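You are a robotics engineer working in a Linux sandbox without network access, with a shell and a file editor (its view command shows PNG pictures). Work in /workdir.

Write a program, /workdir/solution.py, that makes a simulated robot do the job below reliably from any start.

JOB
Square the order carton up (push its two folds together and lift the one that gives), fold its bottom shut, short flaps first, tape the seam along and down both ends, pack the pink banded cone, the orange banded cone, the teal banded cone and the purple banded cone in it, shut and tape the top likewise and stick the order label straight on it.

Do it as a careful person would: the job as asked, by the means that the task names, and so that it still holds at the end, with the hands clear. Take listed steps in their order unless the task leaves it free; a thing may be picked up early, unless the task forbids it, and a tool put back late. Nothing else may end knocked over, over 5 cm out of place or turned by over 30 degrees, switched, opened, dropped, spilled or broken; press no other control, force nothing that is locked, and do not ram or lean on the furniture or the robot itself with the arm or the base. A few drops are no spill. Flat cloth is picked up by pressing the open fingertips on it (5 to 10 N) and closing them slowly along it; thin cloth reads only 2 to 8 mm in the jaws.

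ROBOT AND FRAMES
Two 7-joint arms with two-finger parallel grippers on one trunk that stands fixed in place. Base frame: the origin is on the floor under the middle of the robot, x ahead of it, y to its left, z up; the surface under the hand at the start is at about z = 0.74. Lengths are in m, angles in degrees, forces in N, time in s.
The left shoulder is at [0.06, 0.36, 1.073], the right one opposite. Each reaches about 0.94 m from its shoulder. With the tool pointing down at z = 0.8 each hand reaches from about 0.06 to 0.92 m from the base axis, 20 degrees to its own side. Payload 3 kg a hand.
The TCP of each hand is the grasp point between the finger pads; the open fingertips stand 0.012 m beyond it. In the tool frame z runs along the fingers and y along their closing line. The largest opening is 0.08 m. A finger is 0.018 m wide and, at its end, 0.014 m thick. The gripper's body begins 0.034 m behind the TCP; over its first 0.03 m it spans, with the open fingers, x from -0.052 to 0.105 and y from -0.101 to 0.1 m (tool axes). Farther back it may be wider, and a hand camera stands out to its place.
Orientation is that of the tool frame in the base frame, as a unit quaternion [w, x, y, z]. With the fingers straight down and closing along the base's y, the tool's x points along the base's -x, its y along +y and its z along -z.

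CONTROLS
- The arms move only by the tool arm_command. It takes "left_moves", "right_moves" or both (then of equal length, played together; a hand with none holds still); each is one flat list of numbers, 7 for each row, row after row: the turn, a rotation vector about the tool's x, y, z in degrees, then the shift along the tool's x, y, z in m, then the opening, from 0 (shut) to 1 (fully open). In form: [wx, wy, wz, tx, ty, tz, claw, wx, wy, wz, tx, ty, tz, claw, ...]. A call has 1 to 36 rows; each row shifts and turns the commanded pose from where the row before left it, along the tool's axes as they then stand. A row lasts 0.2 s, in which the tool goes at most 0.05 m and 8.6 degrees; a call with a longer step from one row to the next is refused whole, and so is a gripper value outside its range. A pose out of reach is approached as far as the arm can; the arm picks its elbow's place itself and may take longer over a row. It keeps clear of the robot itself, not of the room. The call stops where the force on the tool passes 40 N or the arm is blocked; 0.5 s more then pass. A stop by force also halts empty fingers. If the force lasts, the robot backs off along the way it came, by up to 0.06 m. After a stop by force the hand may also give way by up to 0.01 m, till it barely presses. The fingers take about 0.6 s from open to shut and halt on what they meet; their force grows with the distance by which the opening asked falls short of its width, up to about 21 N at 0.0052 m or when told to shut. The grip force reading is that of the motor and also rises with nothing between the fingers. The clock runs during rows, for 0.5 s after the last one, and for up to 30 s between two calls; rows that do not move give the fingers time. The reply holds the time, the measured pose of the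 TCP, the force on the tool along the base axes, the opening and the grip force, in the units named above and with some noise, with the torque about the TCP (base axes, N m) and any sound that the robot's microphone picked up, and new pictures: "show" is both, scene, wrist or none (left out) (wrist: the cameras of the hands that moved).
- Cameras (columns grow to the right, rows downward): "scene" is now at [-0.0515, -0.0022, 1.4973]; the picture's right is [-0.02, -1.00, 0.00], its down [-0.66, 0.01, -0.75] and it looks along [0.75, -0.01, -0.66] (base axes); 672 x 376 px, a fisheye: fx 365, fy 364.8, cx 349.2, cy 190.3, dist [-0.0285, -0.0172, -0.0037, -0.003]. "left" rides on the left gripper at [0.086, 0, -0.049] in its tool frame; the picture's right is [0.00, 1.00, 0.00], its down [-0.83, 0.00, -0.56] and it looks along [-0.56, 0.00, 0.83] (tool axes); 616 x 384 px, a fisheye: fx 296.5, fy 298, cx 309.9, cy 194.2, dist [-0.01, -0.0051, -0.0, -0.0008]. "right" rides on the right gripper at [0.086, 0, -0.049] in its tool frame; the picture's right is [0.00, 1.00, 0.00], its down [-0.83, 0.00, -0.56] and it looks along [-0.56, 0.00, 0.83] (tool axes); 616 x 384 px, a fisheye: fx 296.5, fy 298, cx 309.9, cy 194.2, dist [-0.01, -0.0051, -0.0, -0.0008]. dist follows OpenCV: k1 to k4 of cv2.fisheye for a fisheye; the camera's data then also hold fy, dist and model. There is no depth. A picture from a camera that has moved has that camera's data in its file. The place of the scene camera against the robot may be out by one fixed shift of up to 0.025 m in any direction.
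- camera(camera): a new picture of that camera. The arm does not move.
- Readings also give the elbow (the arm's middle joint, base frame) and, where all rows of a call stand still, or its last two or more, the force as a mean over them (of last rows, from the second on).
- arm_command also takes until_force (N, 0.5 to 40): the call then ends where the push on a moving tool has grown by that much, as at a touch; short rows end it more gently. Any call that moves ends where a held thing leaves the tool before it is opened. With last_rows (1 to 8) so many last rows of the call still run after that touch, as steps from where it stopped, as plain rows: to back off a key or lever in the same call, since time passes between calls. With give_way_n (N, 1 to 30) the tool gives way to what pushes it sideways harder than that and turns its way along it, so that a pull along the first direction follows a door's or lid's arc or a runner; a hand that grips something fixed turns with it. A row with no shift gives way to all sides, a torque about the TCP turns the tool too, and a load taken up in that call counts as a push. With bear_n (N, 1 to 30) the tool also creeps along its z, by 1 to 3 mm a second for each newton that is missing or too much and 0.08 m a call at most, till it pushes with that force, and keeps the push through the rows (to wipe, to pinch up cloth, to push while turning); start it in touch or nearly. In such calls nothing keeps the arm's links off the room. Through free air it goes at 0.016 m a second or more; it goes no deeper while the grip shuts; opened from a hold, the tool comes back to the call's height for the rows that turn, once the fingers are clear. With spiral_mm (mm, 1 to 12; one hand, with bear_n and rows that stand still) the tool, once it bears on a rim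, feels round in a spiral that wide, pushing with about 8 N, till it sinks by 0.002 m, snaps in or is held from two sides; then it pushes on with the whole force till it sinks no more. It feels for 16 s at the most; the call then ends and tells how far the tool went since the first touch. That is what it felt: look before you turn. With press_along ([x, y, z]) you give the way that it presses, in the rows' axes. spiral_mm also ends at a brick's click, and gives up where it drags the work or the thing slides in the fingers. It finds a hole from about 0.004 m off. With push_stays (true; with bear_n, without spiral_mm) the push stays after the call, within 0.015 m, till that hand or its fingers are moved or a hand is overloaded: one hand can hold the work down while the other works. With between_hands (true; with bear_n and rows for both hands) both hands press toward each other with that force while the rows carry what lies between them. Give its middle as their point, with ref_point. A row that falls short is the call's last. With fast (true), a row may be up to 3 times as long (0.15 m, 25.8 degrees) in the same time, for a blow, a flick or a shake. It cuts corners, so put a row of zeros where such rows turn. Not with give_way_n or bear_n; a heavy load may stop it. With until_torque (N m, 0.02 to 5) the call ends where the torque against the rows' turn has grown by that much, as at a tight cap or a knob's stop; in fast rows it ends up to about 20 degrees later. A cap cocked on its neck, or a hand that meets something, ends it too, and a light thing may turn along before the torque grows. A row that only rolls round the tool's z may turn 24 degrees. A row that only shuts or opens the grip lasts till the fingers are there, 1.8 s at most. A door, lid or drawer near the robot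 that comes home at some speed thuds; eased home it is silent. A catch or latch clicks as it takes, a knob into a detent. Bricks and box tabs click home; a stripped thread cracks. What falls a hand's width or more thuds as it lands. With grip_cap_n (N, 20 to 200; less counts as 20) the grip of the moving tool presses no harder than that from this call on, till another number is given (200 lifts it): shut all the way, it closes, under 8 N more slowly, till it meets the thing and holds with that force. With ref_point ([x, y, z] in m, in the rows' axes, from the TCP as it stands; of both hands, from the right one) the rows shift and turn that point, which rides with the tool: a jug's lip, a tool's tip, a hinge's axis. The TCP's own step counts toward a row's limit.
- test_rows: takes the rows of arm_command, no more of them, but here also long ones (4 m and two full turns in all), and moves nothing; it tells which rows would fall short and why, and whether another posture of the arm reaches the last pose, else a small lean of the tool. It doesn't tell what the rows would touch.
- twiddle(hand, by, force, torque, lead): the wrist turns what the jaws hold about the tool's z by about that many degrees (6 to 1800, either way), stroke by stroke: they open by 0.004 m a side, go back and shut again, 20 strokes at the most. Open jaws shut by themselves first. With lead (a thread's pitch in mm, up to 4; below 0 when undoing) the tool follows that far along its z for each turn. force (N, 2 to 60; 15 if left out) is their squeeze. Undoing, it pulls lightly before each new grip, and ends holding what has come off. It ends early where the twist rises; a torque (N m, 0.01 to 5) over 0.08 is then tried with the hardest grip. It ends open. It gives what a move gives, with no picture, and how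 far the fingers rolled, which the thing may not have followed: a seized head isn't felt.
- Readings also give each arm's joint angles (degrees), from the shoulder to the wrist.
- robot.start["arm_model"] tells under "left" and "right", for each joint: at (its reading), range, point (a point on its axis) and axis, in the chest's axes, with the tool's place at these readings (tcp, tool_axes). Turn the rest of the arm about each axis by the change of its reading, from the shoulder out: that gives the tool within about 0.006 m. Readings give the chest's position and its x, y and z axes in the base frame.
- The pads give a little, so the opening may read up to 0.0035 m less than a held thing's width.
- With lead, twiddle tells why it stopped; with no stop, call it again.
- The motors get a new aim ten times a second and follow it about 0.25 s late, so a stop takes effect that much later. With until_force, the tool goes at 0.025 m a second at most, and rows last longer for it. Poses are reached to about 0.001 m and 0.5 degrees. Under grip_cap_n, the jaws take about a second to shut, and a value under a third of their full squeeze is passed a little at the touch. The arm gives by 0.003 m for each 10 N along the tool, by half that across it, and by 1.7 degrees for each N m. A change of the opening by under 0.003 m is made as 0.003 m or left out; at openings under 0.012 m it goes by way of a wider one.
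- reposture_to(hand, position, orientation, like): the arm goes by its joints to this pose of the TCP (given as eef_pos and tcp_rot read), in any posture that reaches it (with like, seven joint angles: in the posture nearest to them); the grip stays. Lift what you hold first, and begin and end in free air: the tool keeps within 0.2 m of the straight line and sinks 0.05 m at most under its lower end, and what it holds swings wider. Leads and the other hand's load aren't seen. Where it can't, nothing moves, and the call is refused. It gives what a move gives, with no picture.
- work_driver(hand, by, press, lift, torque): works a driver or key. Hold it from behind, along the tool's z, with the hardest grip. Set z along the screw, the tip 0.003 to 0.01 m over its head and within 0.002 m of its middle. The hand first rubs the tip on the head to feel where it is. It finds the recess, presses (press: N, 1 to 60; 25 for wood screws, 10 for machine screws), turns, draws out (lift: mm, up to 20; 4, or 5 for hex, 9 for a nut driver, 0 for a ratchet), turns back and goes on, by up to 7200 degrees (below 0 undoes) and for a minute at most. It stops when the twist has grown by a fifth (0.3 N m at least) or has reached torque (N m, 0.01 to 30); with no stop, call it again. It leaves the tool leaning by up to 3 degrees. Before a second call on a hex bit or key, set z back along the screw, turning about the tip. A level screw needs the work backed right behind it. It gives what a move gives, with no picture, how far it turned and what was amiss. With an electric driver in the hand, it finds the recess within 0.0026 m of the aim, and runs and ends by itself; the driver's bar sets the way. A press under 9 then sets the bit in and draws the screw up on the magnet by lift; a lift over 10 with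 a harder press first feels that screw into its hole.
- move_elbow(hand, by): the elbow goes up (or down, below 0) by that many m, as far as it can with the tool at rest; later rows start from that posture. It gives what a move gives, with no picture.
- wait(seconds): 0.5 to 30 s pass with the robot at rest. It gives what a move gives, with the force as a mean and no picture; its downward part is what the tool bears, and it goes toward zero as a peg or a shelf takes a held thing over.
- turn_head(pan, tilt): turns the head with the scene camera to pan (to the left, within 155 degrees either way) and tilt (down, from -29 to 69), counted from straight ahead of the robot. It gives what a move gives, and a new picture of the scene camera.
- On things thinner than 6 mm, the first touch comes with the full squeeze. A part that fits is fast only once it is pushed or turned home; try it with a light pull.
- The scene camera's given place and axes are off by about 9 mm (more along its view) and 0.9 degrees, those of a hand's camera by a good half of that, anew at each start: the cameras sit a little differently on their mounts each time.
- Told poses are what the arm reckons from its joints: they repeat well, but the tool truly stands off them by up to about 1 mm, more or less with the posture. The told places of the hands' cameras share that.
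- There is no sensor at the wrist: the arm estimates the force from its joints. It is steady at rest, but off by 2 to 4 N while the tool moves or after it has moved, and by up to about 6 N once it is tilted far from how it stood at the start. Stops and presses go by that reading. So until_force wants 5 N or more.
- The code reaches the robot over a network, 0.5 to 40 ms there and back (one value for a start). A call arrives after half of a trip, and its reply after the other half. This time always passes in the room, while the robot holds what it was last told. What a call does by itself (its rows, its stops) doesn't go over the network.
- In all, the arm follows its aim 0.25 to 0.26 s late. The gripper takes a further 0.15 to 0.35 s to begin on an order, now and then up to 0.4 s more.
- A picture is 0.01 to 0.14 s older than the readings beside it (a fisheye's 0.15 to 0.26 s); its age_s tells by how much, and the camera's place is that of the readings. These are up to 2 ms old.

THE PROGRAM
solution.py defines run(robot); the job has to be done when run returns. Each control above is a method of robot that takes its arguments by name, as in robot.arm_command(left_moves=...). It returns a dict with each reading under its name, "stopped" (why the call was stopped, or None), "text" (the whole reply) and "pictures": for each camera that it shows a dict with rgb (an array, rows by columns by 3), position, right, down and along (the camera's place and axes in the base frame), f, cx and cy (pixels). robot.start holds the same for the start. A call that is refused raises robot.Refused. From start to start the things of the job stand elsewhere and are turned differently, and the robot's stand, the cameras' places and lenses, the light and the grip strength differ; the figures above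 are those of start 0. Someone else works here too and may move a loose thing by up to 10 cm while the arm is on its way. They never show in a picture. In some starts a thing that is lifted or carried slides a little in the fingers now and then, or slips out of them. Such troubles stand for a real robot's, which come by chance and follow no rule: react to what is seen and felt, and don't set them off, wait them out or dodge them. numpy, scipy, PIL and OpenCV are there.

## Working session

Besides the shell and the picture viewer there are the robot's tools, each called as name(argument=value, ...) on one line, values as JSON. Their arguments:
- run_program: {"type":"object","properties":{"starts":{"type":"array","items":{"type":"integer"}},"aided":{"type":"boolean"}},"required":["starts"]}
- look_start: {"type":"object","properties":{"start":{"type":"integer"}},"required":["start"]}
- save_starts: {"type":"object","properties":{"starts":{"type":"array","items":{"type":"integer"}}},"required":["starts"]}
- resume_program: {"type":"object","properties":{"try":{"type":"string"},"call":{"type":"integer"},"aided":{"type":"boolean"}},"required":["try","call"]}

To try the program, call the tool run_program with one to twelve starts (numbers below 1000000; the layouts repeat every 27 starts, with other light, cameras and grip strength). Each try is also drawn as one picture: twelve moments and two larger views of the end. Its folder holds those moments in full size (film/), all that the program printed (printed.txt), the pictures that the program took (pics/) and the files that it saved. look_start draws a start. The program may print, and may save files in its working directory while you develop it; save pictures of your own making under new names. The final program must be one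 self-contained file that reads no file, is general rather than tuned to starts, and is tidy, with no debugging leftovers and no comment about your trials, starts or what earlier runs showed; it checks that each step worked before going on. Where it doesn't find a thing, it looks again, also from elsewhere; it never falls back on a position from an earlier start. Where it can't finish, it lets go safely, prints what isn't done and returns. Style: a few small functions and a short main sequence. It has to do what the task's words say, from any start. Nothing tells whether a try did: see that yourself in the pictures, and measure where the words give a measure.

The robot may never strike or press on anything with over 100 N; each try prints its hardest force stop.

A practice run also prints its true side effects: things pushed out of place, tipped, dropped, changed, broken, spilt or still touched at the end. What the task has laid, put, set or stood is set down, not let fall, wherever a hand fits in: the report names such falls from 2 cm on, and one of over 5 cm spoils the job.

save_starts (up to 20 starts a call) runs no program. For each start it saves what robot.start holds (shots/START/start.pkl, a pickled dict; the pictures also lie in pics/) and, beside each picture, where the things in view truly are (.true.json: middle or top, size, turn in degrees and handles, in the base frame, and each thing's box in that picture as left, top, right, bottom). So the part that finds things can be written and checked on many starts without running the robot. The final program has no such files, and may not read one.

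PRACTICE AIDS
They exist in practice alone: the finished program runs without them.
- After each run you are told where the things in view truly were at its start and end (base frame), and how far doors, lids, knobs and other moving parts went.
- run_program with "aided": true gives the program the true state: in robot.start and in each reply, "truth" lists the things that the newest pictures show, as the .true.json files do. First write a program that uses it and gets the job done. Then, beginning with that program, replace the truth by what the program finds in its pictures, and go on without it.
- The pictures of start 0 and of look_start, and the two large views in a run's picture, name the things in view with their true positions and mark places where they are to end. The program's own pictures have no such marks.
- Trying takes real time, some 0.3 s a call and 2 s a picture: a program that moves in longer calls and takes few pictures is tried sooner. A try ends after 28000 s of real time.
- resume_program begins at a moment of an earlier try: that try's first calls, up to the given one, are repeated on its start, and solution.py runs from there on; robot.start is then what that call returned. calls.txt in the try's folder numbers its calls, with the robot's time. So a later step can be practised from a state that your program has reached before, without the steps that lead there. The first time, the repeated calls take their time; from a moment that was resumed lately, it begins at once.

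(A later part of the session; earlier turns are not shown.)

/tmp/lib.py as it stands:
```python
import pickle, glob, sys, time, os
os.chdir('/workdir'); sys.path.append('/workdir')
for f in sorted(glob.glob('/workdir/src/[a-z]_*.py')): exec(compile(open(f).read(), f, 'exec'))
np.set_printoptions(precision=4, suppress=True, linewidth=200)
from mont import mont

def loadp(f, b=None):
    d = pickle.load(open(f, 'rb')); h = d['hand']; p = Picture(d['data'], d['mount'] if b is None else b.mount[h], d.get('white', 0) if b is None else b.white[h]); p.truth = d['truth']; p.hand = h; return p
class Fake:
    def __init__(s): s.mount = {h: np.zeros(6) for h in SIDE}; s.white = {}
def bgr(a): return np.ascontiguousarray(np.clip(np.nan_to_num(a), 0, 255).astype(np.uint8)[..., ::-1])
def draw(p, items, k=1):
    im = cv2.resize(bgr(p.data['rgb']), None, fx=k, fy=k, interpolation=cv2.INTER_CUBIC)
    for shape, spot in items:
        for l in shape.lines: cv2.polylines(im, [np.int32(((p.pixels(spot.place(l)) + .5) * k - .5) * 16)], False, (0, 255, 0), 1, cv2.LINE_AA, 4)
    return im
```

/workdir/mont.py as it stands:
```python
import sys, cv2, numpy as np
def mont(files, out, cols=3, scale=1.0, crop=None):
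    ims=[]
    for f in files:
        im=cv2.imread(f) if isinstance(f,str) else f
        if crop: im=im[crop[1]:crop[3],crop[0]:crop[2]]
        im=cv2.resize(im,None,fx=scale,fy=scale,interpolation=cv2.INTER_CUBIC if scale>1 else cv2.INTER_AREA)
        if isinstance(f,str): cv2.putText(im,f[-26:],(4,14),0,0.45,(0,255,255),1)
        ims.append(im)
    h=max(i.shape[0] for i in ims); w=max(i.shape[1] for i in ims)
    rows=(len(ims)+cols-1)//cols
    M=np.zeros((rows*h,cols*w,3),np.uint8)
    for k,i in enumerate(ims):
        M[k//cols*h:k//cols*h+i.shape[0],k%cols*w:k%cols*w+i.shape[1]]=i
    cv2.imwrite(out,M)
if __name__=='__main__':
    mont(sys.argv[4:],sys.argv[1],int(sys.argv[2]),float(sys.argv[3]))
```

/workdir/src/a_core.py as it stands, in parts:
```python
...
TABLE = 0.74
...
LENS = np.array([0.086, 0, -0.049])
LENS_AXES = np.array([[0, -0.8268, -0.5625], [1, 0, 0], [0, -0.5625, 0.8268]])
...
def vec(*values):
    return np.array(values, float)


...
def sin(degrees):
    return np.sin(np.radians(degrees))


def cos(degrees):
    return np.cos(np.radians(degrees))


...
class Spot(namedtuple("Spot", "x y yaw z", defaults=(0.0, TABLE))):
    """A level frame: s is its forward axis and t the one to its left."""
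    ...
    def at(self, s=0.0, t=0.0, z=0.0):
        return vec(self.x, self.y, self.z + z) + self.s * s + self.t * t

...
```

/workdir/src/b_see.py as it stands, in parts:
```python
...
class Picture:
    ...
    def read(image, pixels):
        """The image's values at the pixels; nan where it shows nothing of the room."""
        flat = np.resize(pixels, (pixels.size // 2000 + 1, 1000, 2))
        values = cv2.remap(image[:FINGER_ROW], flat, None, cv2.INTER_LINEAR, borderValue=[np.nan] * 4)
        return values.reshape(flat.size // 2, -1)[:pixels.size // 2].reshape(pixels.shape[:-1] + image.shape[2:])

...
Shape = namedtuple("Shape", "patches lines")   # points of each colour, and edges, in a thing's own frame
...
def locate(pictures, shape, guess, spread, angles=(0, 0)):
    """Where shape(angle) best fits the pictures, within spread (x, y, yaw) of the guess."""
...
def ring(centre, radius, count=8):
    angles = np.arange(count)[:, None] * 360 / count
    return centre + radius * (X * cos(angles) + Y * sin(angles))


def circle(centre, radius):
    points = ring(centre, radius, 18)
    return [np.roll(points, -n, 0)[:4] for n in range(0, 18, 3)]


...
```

View /workdir/v/a.png

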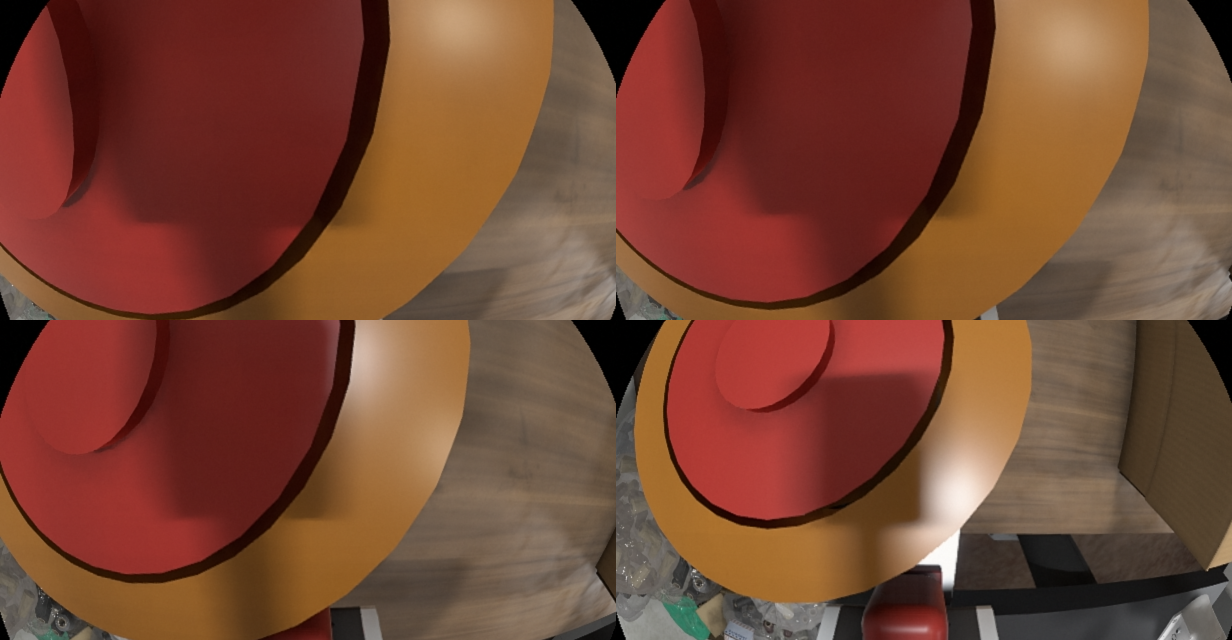

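```bash
cd /workdir; cat > /tmp/q3.py <<'E'
exec(open('/tmp/lib.py').read())
def held_shape(_):
    hub=vec(0.077,-0.025,0.026); up=lambda lines:[hub+l[:,[0,2,1]] for l in lines]
    return Shape({"red":hub+ring(0*Z,.025)[:,[0,2,1]],"tape":hub+ring(0*Z,.047)[:,[0,2,1]]}, up(circle(0*Z,.038)+circle(0*Z,.055)))
ims=[]
for m,tr in zip((25,26,27,28,29),(0,3,12,19,28)):
    p=loadp(glob.glob('runs/052*/p%03d_*'%m)[0])
    d=p.data; ax=np.array([d['right'],d['down'],d['along']]).T; R=ax@LENS_AXES.T; tcp=np.array(d['position'])-R@LENS
    V=np.column_stack([R[:,0],R[:,2],-R[:,1]]); p.eye=V.T@(p.eye-tcp)+Z*TABLE; p.axes=V.T@p.axes
    f=locate([p],held_shape,Spot(0,0,15),(.02,.01,20)); print(tr,np.round(f.spot[:3],4),f[2:], 'roller',f.spot.at(.182)[:2].round(4), 'nominal',round(.182*cos(tr),4),round(.182*sin(tr),4))
    ims.append(draw(p,[(held_shape(0),f.spot)]))
cv2.imwrite('v/a.png',np.vstack([np.hstack([ims[0],ims[2]]),np.hstack([ims[3],ims[4]])]))
E
python3 /tmp/q3.py
```

```text
0 [-0.0197 -0.0087 34.8535] (np.float64(0.7), np.float64(0.3521711031595866)) roller [0.1297 0.0953] nominal 0.182 0.0
3 [-0.02    0.01   34.9962] (np.float64(0.6341183866773332), np.float64(0.2953016493055556)) roller [0.1291 0.1144] nominal 0.1818 0.0095
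12 [-0.0099  0.0036 20.3478] (np.float64(0.7196325957775116), np.float64(0.5942035675048828)) roller [0.1608 0.0669] nominal 0.178 0.0378
19 [ 0.0011 -0.0068 25.3982] (np.float64(0.9176613807678222), np.float64(0.8744153181711832)) roller [0.1655 0.0712] nominal 0.1721 0.0593
28 [ 0.0027 -0.0019 30.0277] (np.float64(0.9), np.float64(0.7919460932413737)) roller [0.1603 0.0892] nominal 0.1607 0.0854
```

View /workdir/v/a.png

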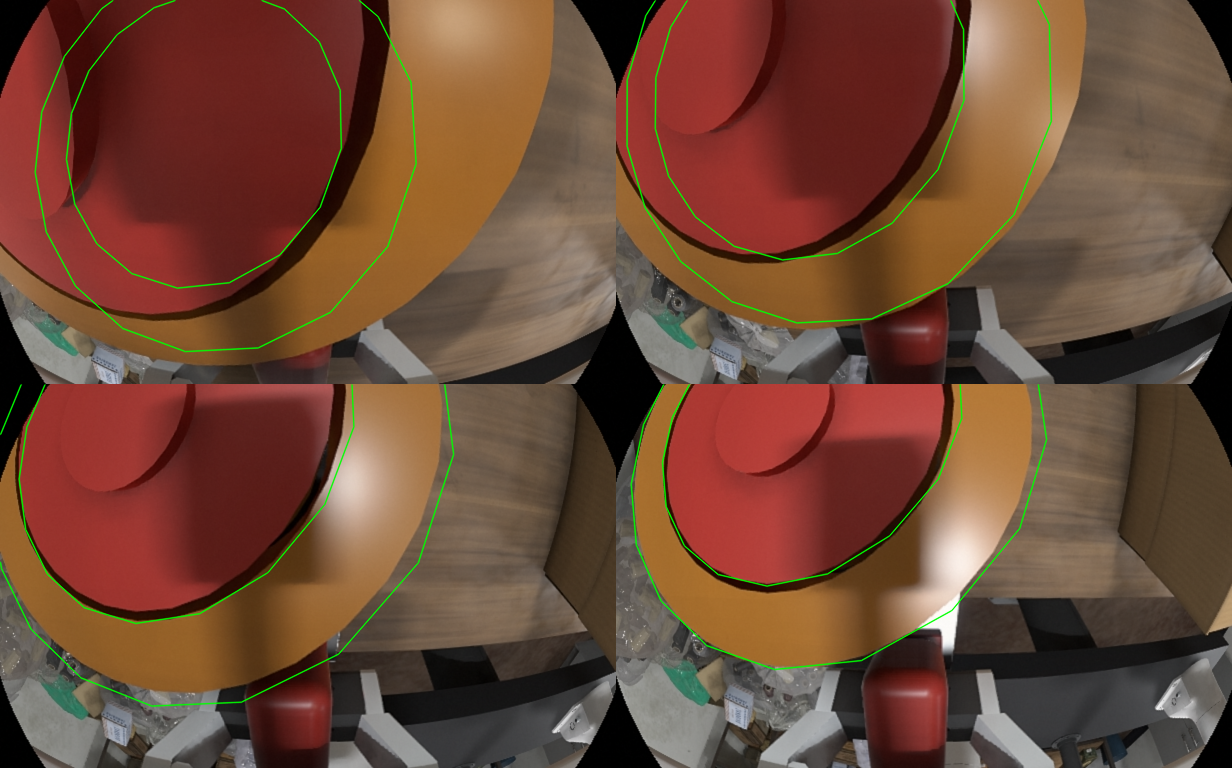

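```bash
cd /workdir; ls; wc -l src/*.py; cat src/a_core.py
```

```text
__pycache__
cam.py
dev
last.sh
mk.sh
mont.py
pics
runs
shots
solution.py
src
start0
tab.py
truth0.pkl
v
  283 src/a_core.py
  289 src/b_see.py
  127 src/c_room.py
  132 src/d_paths.py
   69 src/dbg.py
  208 src/e_steps.py
  174 src/f_seal.py
    8 src/t1.py
 1290 total
"""Squares up the order carton, tapes its bottom, packs four cones, tapes its top and labels it."""
from collections import namedtuple
from functools import reduce
from itertools import combinations

import cv2
import numpy as np
from scipy import ndimage, optimize
from scipy.spatial.transform import Rotation

X, Y, Z = np.eye(3)
SIDE = {"left": 1, "right": -1}
TABLE = 0.74
CRUISE = 1.13                    # a hand at this height clears everything on the table
TIP = 0.012                      # the fingertips stand this far beyond the TCP
LENS = np.array([0.086, 0, -0.049])
LENS_AXES = np.array([[0, -0.8268, -0.5625], [1, 0, 0], [0, -0.5625, 0.8268]])


class Failed(Exception):
    """A step could not be done."""


# ---------------------------------------------------------------- geometry

def vec(*values):
    return np.array(values, float)


def unit(v):
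    return np.asarray(v, float) / np.linalg.norm(v)


def sin(degrees):
    return np.sin(np.radians(degrees))


def cos(degrees):
    return np.cos(np.radians(degrees))


def rot(axis, degrees):
    return Rotation.from_rotvec(unit(axis) * np.radians(degrees)).as_matrix()


def frame(z, x):
    """The tool's axes with the fingers along z and the camera's side toward x."""
    z = unit(z)
    x = unit(x - z * np.dot(x, z))
    return np.column_stack([x, np.cross(z, x), z])


def tip_pose(point, axes):
    return point - TIP * axes[:, 2], axes


def raised(pose, by):
    return pose[0] + Z * by, pose[1]


def pair(*poses):
    """A path of the left hand about a thing's middle, with the right hand opposite."""
    half = rot(Z, 180)
    return {"left": list(poses), "right": [(half @ point, half @ axes) for point, axes in poses]}


def above(paths, by):
    """The first pose of each path, raised."""
    return {hand: [raised(path[0], by)] for hand, path in paths.items()}


def joined(*parts):
    return {hand: [pose for part in parts for pose in part.get(hand, [])] for hand in SIDE
            if any(hand in part for part in parts)}


def view_pose(eye, target, down):
    """The tool's pose that has its camera at eye, looking at target."""
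    along = unit(target - eye)
    down = unit(down - along * np.dot(down, along))
    axes = np.column_stack([np.cross(down, along), down, along]) @ LENS_AXES.T
    return eye - axes @ LENS, frame(axes[:, 2], axes[:, 0])


class Spot(namedtuple("Spot", "x y yaw z", defaults=(0.0, TABLE))):
    """A level frame: s is its forward axis and t the one to its left."""

    @property
    def s(self):
        return vec(cos(self.yaw), sin(self.yaw), 0)

    @property
    def t(self):
        return vec(-sin(self.yaw), cos(self.yaw), 0)

    def at(self, s=0.0, t=0.0, z=0.0):
        return vec(self.x, self.y, self.z + z) + self.s * s + self.t * t

    def place(self, points):
        return self.at() + np.asarray(points) @ np.array([self.s, self.t, Z])

    def local(self, points):
        return (np.asarray(points) - self.at()) @ np.array([self.s, self.t, Z]).T

    def pose(self, pose):
        return self.place(pose[0]), rot(Z, self.yaw) @ pose[1]

    def paths(self, paths):
        return {hand: [self.pose(pose) for pose in path] for hand, path in paths.items()}

    def shifted(self, s=0.0, t=0.0, turn=0.0, z=0.0):
        return Spot(*self.at(s, t)[:2], self.yaw + turn, self.z + z)

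    def toward(self, other, part):
        return Spot(*(vec(*self) * (1 - part) + vec(*other) * part))

    def near(self, other, distance, degrees):
        return np.hypot(self.x - other.x, self.y - other.y) < distance and abs(self.yaw - other.yaw) < degrees


# ---------------------------------------------------------------- the robot

class Arm:
    """The kinematics of one arm, to choose a posture that lasts through a whole path."""

    def __init__(self, start, hand):
        model, chest = start["arm_model"][hand], np.array(start["chest position"])
        self.home, self.limits = np.array(model["at"]), np.array(model["range"]) + [4, -4]
        self.points, self.axes = np.array(model["point"]) + chest, np.array([unit(a) for a in model["axis"]])
        self.tool = np.array(model["tcp"]) + chest, np.array(model["tool_axes"]).T

    def forward(self, joints):
        turn, shift, points, axes = np.eye(3), np.zeros(3), [], []
        steps = Rotation.from_rotvec(self.axes * np.radians(joints - self.home)[:, None]).as_matrix()
        for axis, point, step in zip(self.axes, self.points, steps):
            points.append(turn @ point + shift)
            axes.append(turn @ axis)
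            turn, shift = turn @ step, shift + turn @ (point - step @ point)
        return turn @ self.tool[0] + shift, turn @ self.tool[1], np.array(points), np.array(axes)

    def inverse(self, pose, joints):
        for _ in range(30):
            tcp, tool, points, axes = self.forward(joints)
            error = np.r_[pose[0] - tcp, 0.3 * Rotation.from_matrix(pose[1] @ tool.T).as_rotvec()]
            jacobian = np.vstack([np.cross(axes, tcp - points).T, 0.3 * axes.T])
            inverse = jacobian.T @ np.linalg.inv(jacobian @ jacobian.T + 1e-4 * np.eye(6))
            elbow_up = vec(0, 0, -0.3 * np.radians(joints[2]), 0, 0, 0, 0)
            step = np.degrees(inverse @ error + (np.eye(7) - inverse @ jacobian) @ elbow_up)
            joints = np.clip(joints + step * min(1, 25 / (np.abs(step).max() + 1e-9)), *self.limits.T)
            if np.abs(step).max() < 0.2:
                break
        return joints, np.linalg.norm(error)

    def posture(self, path):
        """The joint angles at the path's first pose from which the rest is the easiest."""
        choices = []
        for seed in ((10, 15, 0, 115, roll, 60, spin) for roll in (-90, 0, 90) for spin in (-150, -45, 60)):
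            joints = first = self.inverse(path[0], vec(*seed))[0]
            cost = 0
            for pose in path:
                joints, error = self.inverse(pose, joints)
                margin = min((joints - self.limits[:, 0]).min(), (self.limits[:, 1] - joints).min())
                cost += 100 * error + (abs(joints[2]) + abs(joints[4])) / 300 + max(0, 16 - margin) / 30
            choices.append((cost, list(first)))
        return min(choices)[1]


class Bot:
    """The robot, moved by poses (position, axes) in the base frame."""

    def __init__(self, robot):
        self.robot, self.reply, self.heard = robot, robot.start, ""
        self.arms = {hand: Arm(robot.start, hand) for hand in SIDE}
        self.aim = {hand: self.pose(hand) for hand in SIDE}
        self.claw = {hand: min(1.0, self.opening(hand) / 0.08) for hand in SIDE}
        self.mount = {hand: np.zeros(6) for hand in SIDE}
        self.white = {hand: np.zeros(3) for hand in SIDE}
        self.pinning = None      # the hand that has to stay where it is, holding flaps down

    def pose(self, hand):
        w, *xyz = self.reply[hand + "_tcp_rot"]
        return vec(*self.reply[hand + "_eef_pos"]), Rotation.from_quat([*xyz, w]).as_matrix()

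    def force(self, hand):
        return vec(*self.reply[hand + "_force"])

    def opening(self, hand):
        return self.reply[hand + "_opening"]

    def lag(self, hand):
        """How far the hand stands off its commanded place."""
        return self.pose(hand)[0] - self.aim[hand][0]

    def call(self, control, **arguments):
        self.reply = getattr(self.robot, control)(**arguments)
        self.heard += "".join(line for line in self.reply["text"].splitlines() if line.startswith("heard"))
        return not self.reply["stopped"]

    def rows(self, paths, step, turn):
        """Straight paths cut into rows of equal number: for each hand a list of (row, pose after it)."""
        now, rows = dict(self.aim), {hand: [] for hand in paths}
        for goals in zip(*paths.values()):
            legs = {hand: (goal[0] - now[hand][0], Rotation.from_matrix(now[hand][1].T @ goal[1]).as_rotvec())
                    for hand, goal in zip(paths, goals)}
            count = int(max(max(np.linalg.norm(shift) / step, np.degrees(np.linalg.norm(spin)) / turn)
                            for shift, spin in legs.values()) * 0.999) + 1
            for hand, (shift, spin) in legs.items():
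                for _ in range(count):
                    position, axes = now[hand]
                    now[hand] = position + shift / count, axes @ Rotation.from_rotvec(spin / count).as_matrix()
                    rows[hand].append(([*np.degrees(spin / count), *(axes.T @ shift / count), self.claw[hand]], now[hand]))
        return rows

    def move(self, paths, step=0.045, turn=8, claw=None, **options):
        """Plays a pose or a list of poses for each hand named; False if that was stopped."""
        paths = {hand: path if isinstance(path, list) else [path] for hand, path in paths.items()}
        if claw is not None:
            self.claw.update(dict.fromkeys(paths, claw))
        rows = self.rows(paths, step, turn)
        for first in range(0, len(rows[next(iter(rows))]), 36):
            part = {hand: rows[hand][first:first + 36] for hand in rows}
            moves = {hand + "_moves": [float(v) for row, _ in part[hand] for v in row] for hand in part}
            free = self.call("arm_command", **moves, **options)
            self.aim.update({hand: part[hand][-1][1] if free else self.pose(hand) for hand in part})
            if not free:
                return False
        return True

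    def shift(self, shifts, **options):
        return self.move({hand: (self.aim[hand][0] + by, self.aim[hand][1]) for hand, by in shifts.items()}, **options)

    def grip(self, hand, claw):
        self.shift({hand: 0 * Z}, claw=claw)
        return self.opening(hand)

    def clear(self):
        """Takes the hands up and out to their own sides, above everything on the table."""
        self.move({hand: [raised(pose, max(0, CRUISE - pose[0][2])), (self.perch(hand), pose[1])]
                   for hand, pose in self.aim.items() if hand != self.pinning})

    @staticmethod
    def perch(hand, aside=0.27):
        return vec(0.5, aside * SIDE[hand], 1.18)

    def fly(self, paths, claw=None):
        """Goes by way of the perch to the first pose of each path, in a posture that suits the whole path."""
        paths = {hand: path if isinstance(path, list) else [path] for hand, path in paths.items()}
        self.clear()
        for hand, path in paths.items():
            pose = self.perch(hand, 0.27 if len(paths) > 1 else np.clip(path[0][0][1] * SIDE[hand], 0.1, 0.4)), path[0][1]
            x, y, z, w = Rotation.from_matrix(pose[1]).as_quat().tolist()
            try:
                free = self.call("reposture_to", hand=hand, position=pose[0].tolist(), orientation=[w, x, y, z],
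                                 like=[float(v) for v in self.arms[hand].posture([pose] + path)])
                self.aim[hand] = pose if free else self.pose(hand)
            except self.robot.Refused:
                self.move({hand: pose})
        return self.move({hand: path[0] for hand, path in paths.items()}, claw=claw)

    def press(self, ways, force, stiffness, reach, lever=None):
        """Moves the hands along their ways till they push with that force; False if nothing resists within reach.

        The push of a held thing's end, at lever in the tool's frame, is told by its torque."""
        def push(hand):
            if lever is None:
                return -self.force(hand) @ ways[hand]
            moment = np.cross(self.aim[hand][1] @ lever, ways[hand])
            return -vec(*self.reply[hand + "_torque"]) @ moment / (moment @ moment)

        free, gone = np.mean([push(hand) for hand in ways]), 0
        while gone < reach:
            felt = np.mean([push(hand) for hand in ways]) - free
            if felt > 0.85 * force:
                return True
            step = max((force - felt) / stiffness, 0.0005)
            self.shift({hand: way * step for hand, way in ways.items()}, step=0.004)
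            gone += step
        return False

    def picture(self, hand):
        self.call("wait", seconds=0.5)
        data = self.robot.camera(camera=hand)["pictures"][hand]
        return Picture(data, self.mount[hand], self.white[hand])
```

```bash
cd /workdir; cat src/b_see.py
```

```text
# ---------------------------------------------------------------- pictures

HUES = {"pink": (19, 13, 0.3), "orange": (-34, 11, 0.5), "teal": (182, 35, 0.15), "purple": (55, 25, 0.18),
        "red": (-7, 11, 0.4), "tape": (-60, 12, 0.55), "card": (-63, 8, 0.28), "wood": (-46, 9, 0.15)}
WOOD = vec(4.88, 4.67, 4.44)     # log of the table's colour in neutral light
FINGER_ROW = 292                 # the fingers hide what is below this row of a hand's picture


def blur(image, width):
    return cv2.GaussianBlur(np.asarray(image, np.float32), (0, 0), width)


def level_grid(z, step, xs=(0.25, 1.0), ys=(-0.75, 0.7)):
    x, y = np.meshgrid(np.arange(*xs, step), np.arange(*ys, step), indexing="ij")
    return np.stack([x, y, np.full_like(x, z)], -1)


class Picture:
    """A fisheye picture; mount is the camera's true turn and shift from its told place, white its colour cast."""

    def __init__(self, data, mount, white):
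        self.data, self.layers = data, {}
        self.colour = (np.log(np.asarray(data["rgb"], np.float32) + 4) - white).astype(np.float32)
        axes = np.array([data["right"], data["down"], data["along"]], float).T
        self.eye = np.array(data["position"]) + axes @ mount[3:]
        self.axes = axes @ Rotation.from_rotvec(mount[:3]).as_matrix()

    def pixels(self, points):
        seen = ((np.asarray(points) - self.eye) @ self.axes).astype(np.float32)
        radius = np.hypot(seen[..., :1], seen[..., 1:2]) + 1e-9
        angle = np.minimum(np.arctan2(radius, seen[..., 2:]), 1.5)
        stretch = np.polyval(np.float32([*self.data["dist"][::-1], 1]), angle * angle)
        focal, centre = np.float32([[self.data["f"], self.data["fy"]], [self.data["cx"], self.data["cy"]]])
        return centre + focal * seen[..., :2] * (angle * stretch / radius)

    @staticmethod
    def read(image, pixels):
        """The image's values at the pixels; nan where it shows nothing of the room."""
        flat = np.resize(pixels, (pixels.size // 2000 + 1, 1000, 2))
        values = cv2.remap(image[:FINGER_ROW], flat, None, cv2.INTER_LINEAR, borderValue=[np.nan] * 4)
        return values.reshape(flat.size // 2, -1)[:pixels.size // 2].reshape(pixels.shape[:-1] + image.shape[2:])

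    def sample(self, points, name=None):
        return self.read(self.colour if name is None else self.mask(name), self.pixels(points))

    def mask(self, name):
        if name not in self.layers:
            red, green, blue = cv2.split(blur(self.colour, 0.8))
            depth, hue = cv2.cartToPolar(red - green, blue - green, angleInDegrees=True)
            if name in HUES:
                middle, width, least = HUES[name]
                mask = (np.abs((hue - middle + 180) % 360 - 180) < width) & (depth > least)
            else:
                mask = (depth < 0.2) & (green > WOOD[1] + 0.25 if name == "white" else green < WOOD[1] + 0.25)
            self.layers[name] = blur(mask, 0.8)
        return self.layers[name]

    def contrast(self, lines, width):
        """How strong an edge lies along each line (points on the last axis but one), from 0 to 1."""
        if width not in self.layers:
            self.layers[width] = [slope * width for slope in np.gradient(blur(self.colour, width), axis=(1, 0))]
        pixels = self.pixels(lines)
        along, middles = np.diff(pixels, axis=-2), (pixels[..., 1:, :] + pixels[..., :-1, :]) / 2
        along /= np.linalg.norm(along, axis=-1, keepdims=True) + 1e-6
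        rightward, downward = (self.read(slope, middles) for slope in self.layers[width])
        strength = np.linalg.norm((rightward * along[..., 1:] - downward * along[..., :1]).mean(-2), axis=-1)
        return strength / (strength + 0.1)


def grain(picture, grid, width):
    """The table's grain on the grid, how it changes with the camera's mount, and where it is seen."""
    rays, grey = grid - picture.eye, np.nan_to_num(picture.sample(grid).mean(-1))
    wood = (-rays[..., 2] > 0.6 * np.linalg.norm(rays, axis=-1)) & (np.abs(grey - WOOD.mean()) < 0.55)
    wood &= blur(np.nan_to_num(picture.sample(grid, "wood")), 1) > 0.5
    wood = ndimage.binary_erosion(wood, iterations=3)
    fine = [blur(grey * wood, w) / (blur(wood, w) + 1e-6) for w in (width, 3 * width)]
    slope = np.stack(np.gradient(fine[0] - fine[1], grid[1, 0, 0] - grid[0, 0, 0]), -1)
    pull = np.dstack([slope, -(slope * rays[..., :2]).sum(-1) / rays[..., 2]])
    change = -np.dstack([np.cross(rays, pull) @ picture.axes, pull @ picture.axes])
    return fine[0] - fine[1], change, wood & (blur(wood, 1.5 * width) > 0.9)


def calibrate(bot, shots):
    """Finds the hand cameras' colour casts and true mounts from the table in the shots (hand, camera's data)."""
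    hands, prior = list(SIDE), np.tile([1 / 0.008] * 3 + [1 / 0.005] * 3, 2) ** 2
    for hand in hands:
        table = level_grid(TABLE, 0.01, (0.45, 0.8), (-0.7, 0.5))
        colours = [Picture(data, np.zeros(6), 0).sample(table) for owner, data in shots if owner == hand]
        bot.white[hand] = np.nanmedian(colours, (0, 1, 2)) - WOOD
    for step, width in [(0.006, 1.5)] * 4 + [(0.004, 1.0)] * 5 + [(0.003, 0.8)] * 5:
        grid = level_grid(TABLE, step)
        maps = [(hands.index(hand), *grain(Picture(data, bot.mount[hand], bot.white[hand]), grid, width))
                for hand, data in shots]
        mounts = np.concatenate([bot.mount[hand] for hand in hands])
        normal, side = np.diag(prior), -prior * mounts
        for (a, fine_a, change_a, seen_a), (b, fine_b, change_b, seen_b) in combinations(maps, 2):
            both = seen_a & seen_b
            error, jacobian = (fine_a - fine_b)[both], np.zeros((both.sum(), 12))
            jacobian[:, 6 * a:6 * a + 6] += change_a[both]
            jacobian[:, 6 * b:6 * b + 6] -= change_b[both]
            weight = 0.02 / (0.012 ** 2 + error ** 2)
            normal, side = normal + jacobian.T * weight @ jacobian, side - jacobian.T @ (weight * error)
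        bot.mount.update(zip(hands, (mounts + 1.6 * np.linalg.solve(normal, side)).reshape(2, 6)))


# ---------------------------------------------------------------- shapes

FLAP, LEAFLET_SLOPE = 0.075, 0.51
UPRIGHT, INVERTED = 0.123, 0.197               # height of the upper flaps' hinges, either way up
Shape = namedtuple("Shape", "patches lines")   # points of each colour, and edges, in a thing's own frame
Fit = namedtuple("Fit", "spot angle cover sharpness")


def anneal(score, low, high, count):
    """The best (x, y, yaw, angle) between low and high by score(tries, size), where size shrinks from 1."""
    random = np.random.default_rng(1)
    tries = random.uniform(low, high, (count, 4))
    for size in 0.72 ** np.arange(13):
        best = tries[np.argsort(-score(tries, size))[:int(4 + 50 * size)]]
        steps = random.normal(size=(360, 4)) * [0.012, 0.012, 8, 12] * size
        tries = np.vstack([best, np.clip(np.resize(best, steps.shape) + steps, low, high)])
    return best[0]


def spread_out(points, tries):
    """Points of a thing's own frame at each of the tries."""
    turns = Rotation.from_euler("z", -tries[:, 2:3], degrees=True).as_matrix()
    return (points @ turns + np.insert(tries[:, None, :2], 2, TABLE, -1)).astype(np.float32)


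def match(pictures, shapes, tries, width):
    """Score, colour cover and edge sharpness of tries of a shape that is given at the angles 0, 90 and 180."""
    along, across = cos(tries[:, 3]), sin(tries[:, 3])
    weights = np.column_stack([1 + along - across, 2 * across, 1 - along - across]) / 2

    def placed(parts):
        points = (weights @ np.reshape(parts, (3, -1))).reshape(len(tries), -1, 3)
        return spread_out(points, tries).reshape((len(tries),) + np.shape(parts)[1:])

    def tally(values, even):
        seen = (~np.isnan(values)).sum((0, 2))
        return np.nansum(values - even, (0, 2)) / values.shape[2], np.nansum(values, (0, 2)) / np.maximum(seen, 1)

    patches = {name: placed([shape.patches[name] for shape in shapes]) for name in shapes[0].patches}
    score, cover = np.mean([tally(np.array([picture.sample(points, name) for picture in pictures]), 0.25)
                            for name, points in patches.items()], 0)
    if not width:
        return score, cover, 0 * cover
    lines = placed([shape.lines for shape in shapes])
    edge, sharpness = tally(np.array([picture.contrast(lines, width) for picture in pictures]), 0.2)
    return score * min(1, width / 4) + 2 * edge, cover, sharpness


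def locate(pictures, shape, guess, spread, angles=(0, 0)):
    """Where shape(angle) best fits the pictures, within spread (x, y, yaw) of the guess."""
    shapes = [shape(angle) for angle in (0, 90, 180)]
    low, high = vec(*vec(*guess[:3]) - spread, angles[0]), vec(*vec(*guess[:3]) + spread, angles[1])

    def score(tries, size):
        return match(pictures, shapes, tries, 0 if size == 1 else 4 if size > 0.3 else 2 if size > 0.1 else 1)[0]

    best = anneal(score, low, high, int(np.clip(np.prod((high - low) / [0.02, 0.02, 20, 30] + 1), 1500, 9000)))
    _, cover, sharpness = match(pictures, shapes, best[None], 1)
    return Fit(Spot(*best[:3]), best[3], cover[0], sharpness[0])


def outline(*corners, piece=0.04):
    """A run of straight edges, cut into lines of four points."""
    lines = []
    for a, b in zip(corners, corners[1:]):
        knots = np.linspace(a, b, max(1, round(np.linalg.norm(np.subtract(a, b)) / piece)) + 1)
        lines += [np.linspace(p, q, 4) for p, q in zip(knots, knots[1:])]
    return lines


def ring(centre, radius, count=8):
    angles = np.arange(count)[:, None] * 360 / count
    return centre + radius * (X * cos(angles) + Y * sin(angles))


def circle(centre, radius):
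    points = ring(centre, radius, 18)
    return [np.roll(points, -n, 0)[:4] for n in range(0, 18, 3)]


def lattice(xs, ys, z):
    return [vec(x, y, z) for x in xs for y in ys]


def rectangle(xs, ys, z):
    return outline(*[vec(xs[i], ys[j], z) for i, j in ((0, 0), (1, 0), (1, 1), (0, 1), (0, 0))])


def cone_shape(colour):
    yarn = np.vstack([ring(Z * 0.084, 0.013), ring(Z * 0.07, 0.014), ring(Z * 0.008, 0.018)])
    return lambda _: Shape({colour: yarn}, circle(Z * 0.085, 0.0165) + circle(Z * 0.095, 0.004))


def gun_shape(_):
    """The tape gun on its side, from the middle of its roller."""
    hub = vec(-0.105, 0.0588, 0.055)
    return Shape({"red": [*ring(hub, 0.028), *lattice(np.linspace(-0.27, -0.18, 4), (0.027, 0.039), 0.04)]},
                 circle(hub, 0.038) + circle(hub, 0.055) + rectangle((-0.292, -0.166), (0.022, 0.044), 0.042))


def label_shape(_):
    """The label on its feeder."""
    white = lattice((-0.05, -0.038, 0, 0.025, 0.05), (-0.032, 0.032), 0.075)
    slate = lattice((-0.015, 0.02, 0.05), (-0.049, 0.049), 0.075) + lattice([0.07], (-0.04, 0, 0.04), 0.075)
    return Shape({"white": white, "slate": slate}, rectangle((-0.057, 0.057), (-0.038, 0.038), 0.075))


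def leaflet_shape(_):
    """The standing leaflet's face, from the middle of its foot."""
    def face(t, height):
        return vec(LEAFLET_SLOPE * height, t, height)
    white = [face(t, 0.006) for t in np.linspace(-0.2, 0.2, 9)] + [face(t, h) for t in (-0.2, 0.2) for h in (0.05, 0.1, 0.15)]
    table = lattice([-0.012], np.linspace(-0.2, 0.2, 9), 0) + lattice([0], (-0.225, 0.225), 0)
    return Shape({"white": white, "wood": table},
                 outline(face(-0.21, 0.2), face(-0.21, 0), face(0.21, 0), face(0.21, 0.2)))


def table_shape(_):
    """The table's front edge."""
    return Shape({"wood": lattice((0.01, 0.03, 0.06), np.linspace(-0.7, 0.45, 12), 0)},
                 outline(-0.7 * Y, 0.45 * Y, piece=0.06))


def lying_shape(angle):
    """The carton on its long wall, opened by that angle, from the middle of its flat outline."""
    left = vec(0, 0.182, 0.003)
    ridge = left + 0.152 * (Z * sin(angle) - Y * cos(angle)) + Z * 0.004
    right = ridge - Y * 0.212
    card = [a + (b - a) * k + X * s for a, b in ((left, ridge), (ridge, right)) for k in (0.08, 0.5, 0.92)
            for s in (-0.125, -0.04, 0.04, 0.125)]
    rim = [corner + X * s for s, corners in ((0.135, (left, ridge, right)), (-0.135, (right, ridge, left))) for corner in corners]
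    return Shape({"card": card}, outline(*rim, rim[0]))


def corners(angle, height, out=0.0):
    """The corners of the standing carton whose walls meet at that angle."""
    across = X * cos(angle) + Y * sin(angle)
    return [X * (0.107 + out) * s + across * (0.077 + out) * t + Z * height for s, t in ((1, 1), (-1, 1), (-1, -1), (1, -1))]


def walls(angle, height):
    """The standing carton's upright folds and its foot."""
    foot = corners(angle, 0, 0.001)
    card = [corner + Z * z for corner in corners(angle, 0, -0.015) for z in (0.02, height / 2, height - 0.02)]
    posts = [line for corner in foot for line in outline(corner, corner + Z * height, piece=0.06)]
    return Shape({"card": card}, outline(*foot, foot[0], piece=0.07) + posts)


def tube_shape(top):
    """The carton on end with its flaps straight up, its walls meeting at the angle."""
    def shape(angle):
        a, b, c, d = corners(angle, top + FLAP)
        card, lines = walls(angle, top)
        for start, end, lower in ((a, b, 0), (b, c, 0.004), (c, d, 0), (d, a, 0.004)):
            lines = lines + outline(start * 0.98 + end * 0.02 - Z * lower, end * 0.98 + start * 0.02 - Z * lower, piece=0.1)
        return Shape(card, lines)
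    return shape


def flaps_shape(top, out):
    """The squared carton with its short (out is X) or long (out is Y) upper flaps folded inward by the angle."""
    def shape(angle):
        card, lines = walls(90, top)
        for way in (out, -out):
            hinge = way * [0.107, 0.077, 0] + Z * (top - 0.004 * abs(way[0]))
            along, flap = np.cross(Z, way) * [0.104, 0.073, 0], FLAP * (Z * cos(angle) - way * sin(angle))
            lines = lines + outline(hinge + along, hinge + along + flap, hinge - along + flap, hinge - along)
        return Shape(card, lines)
    return shape


def shut_shape(top):
    """The carton with its upper flaps shut."""
    card, lines = walls(90, top)
    rim = corners(90, top + 0.001, 0.001)
    return lambda _: Shape(card, lines + outline(*rim, rim[0]))


def stuck_shape(_):
    """The label on the carton's top."""
    white = lattice((-0.05, -0.038, 0, 0.025, 0.05), (-0.032, 0.032), UPRIGHT + 0.003)
    return Shape({"white": white}, rectangle((-0.057, 0.057), (-0.038, 0.038), UPRIGHT + 0.003))
```

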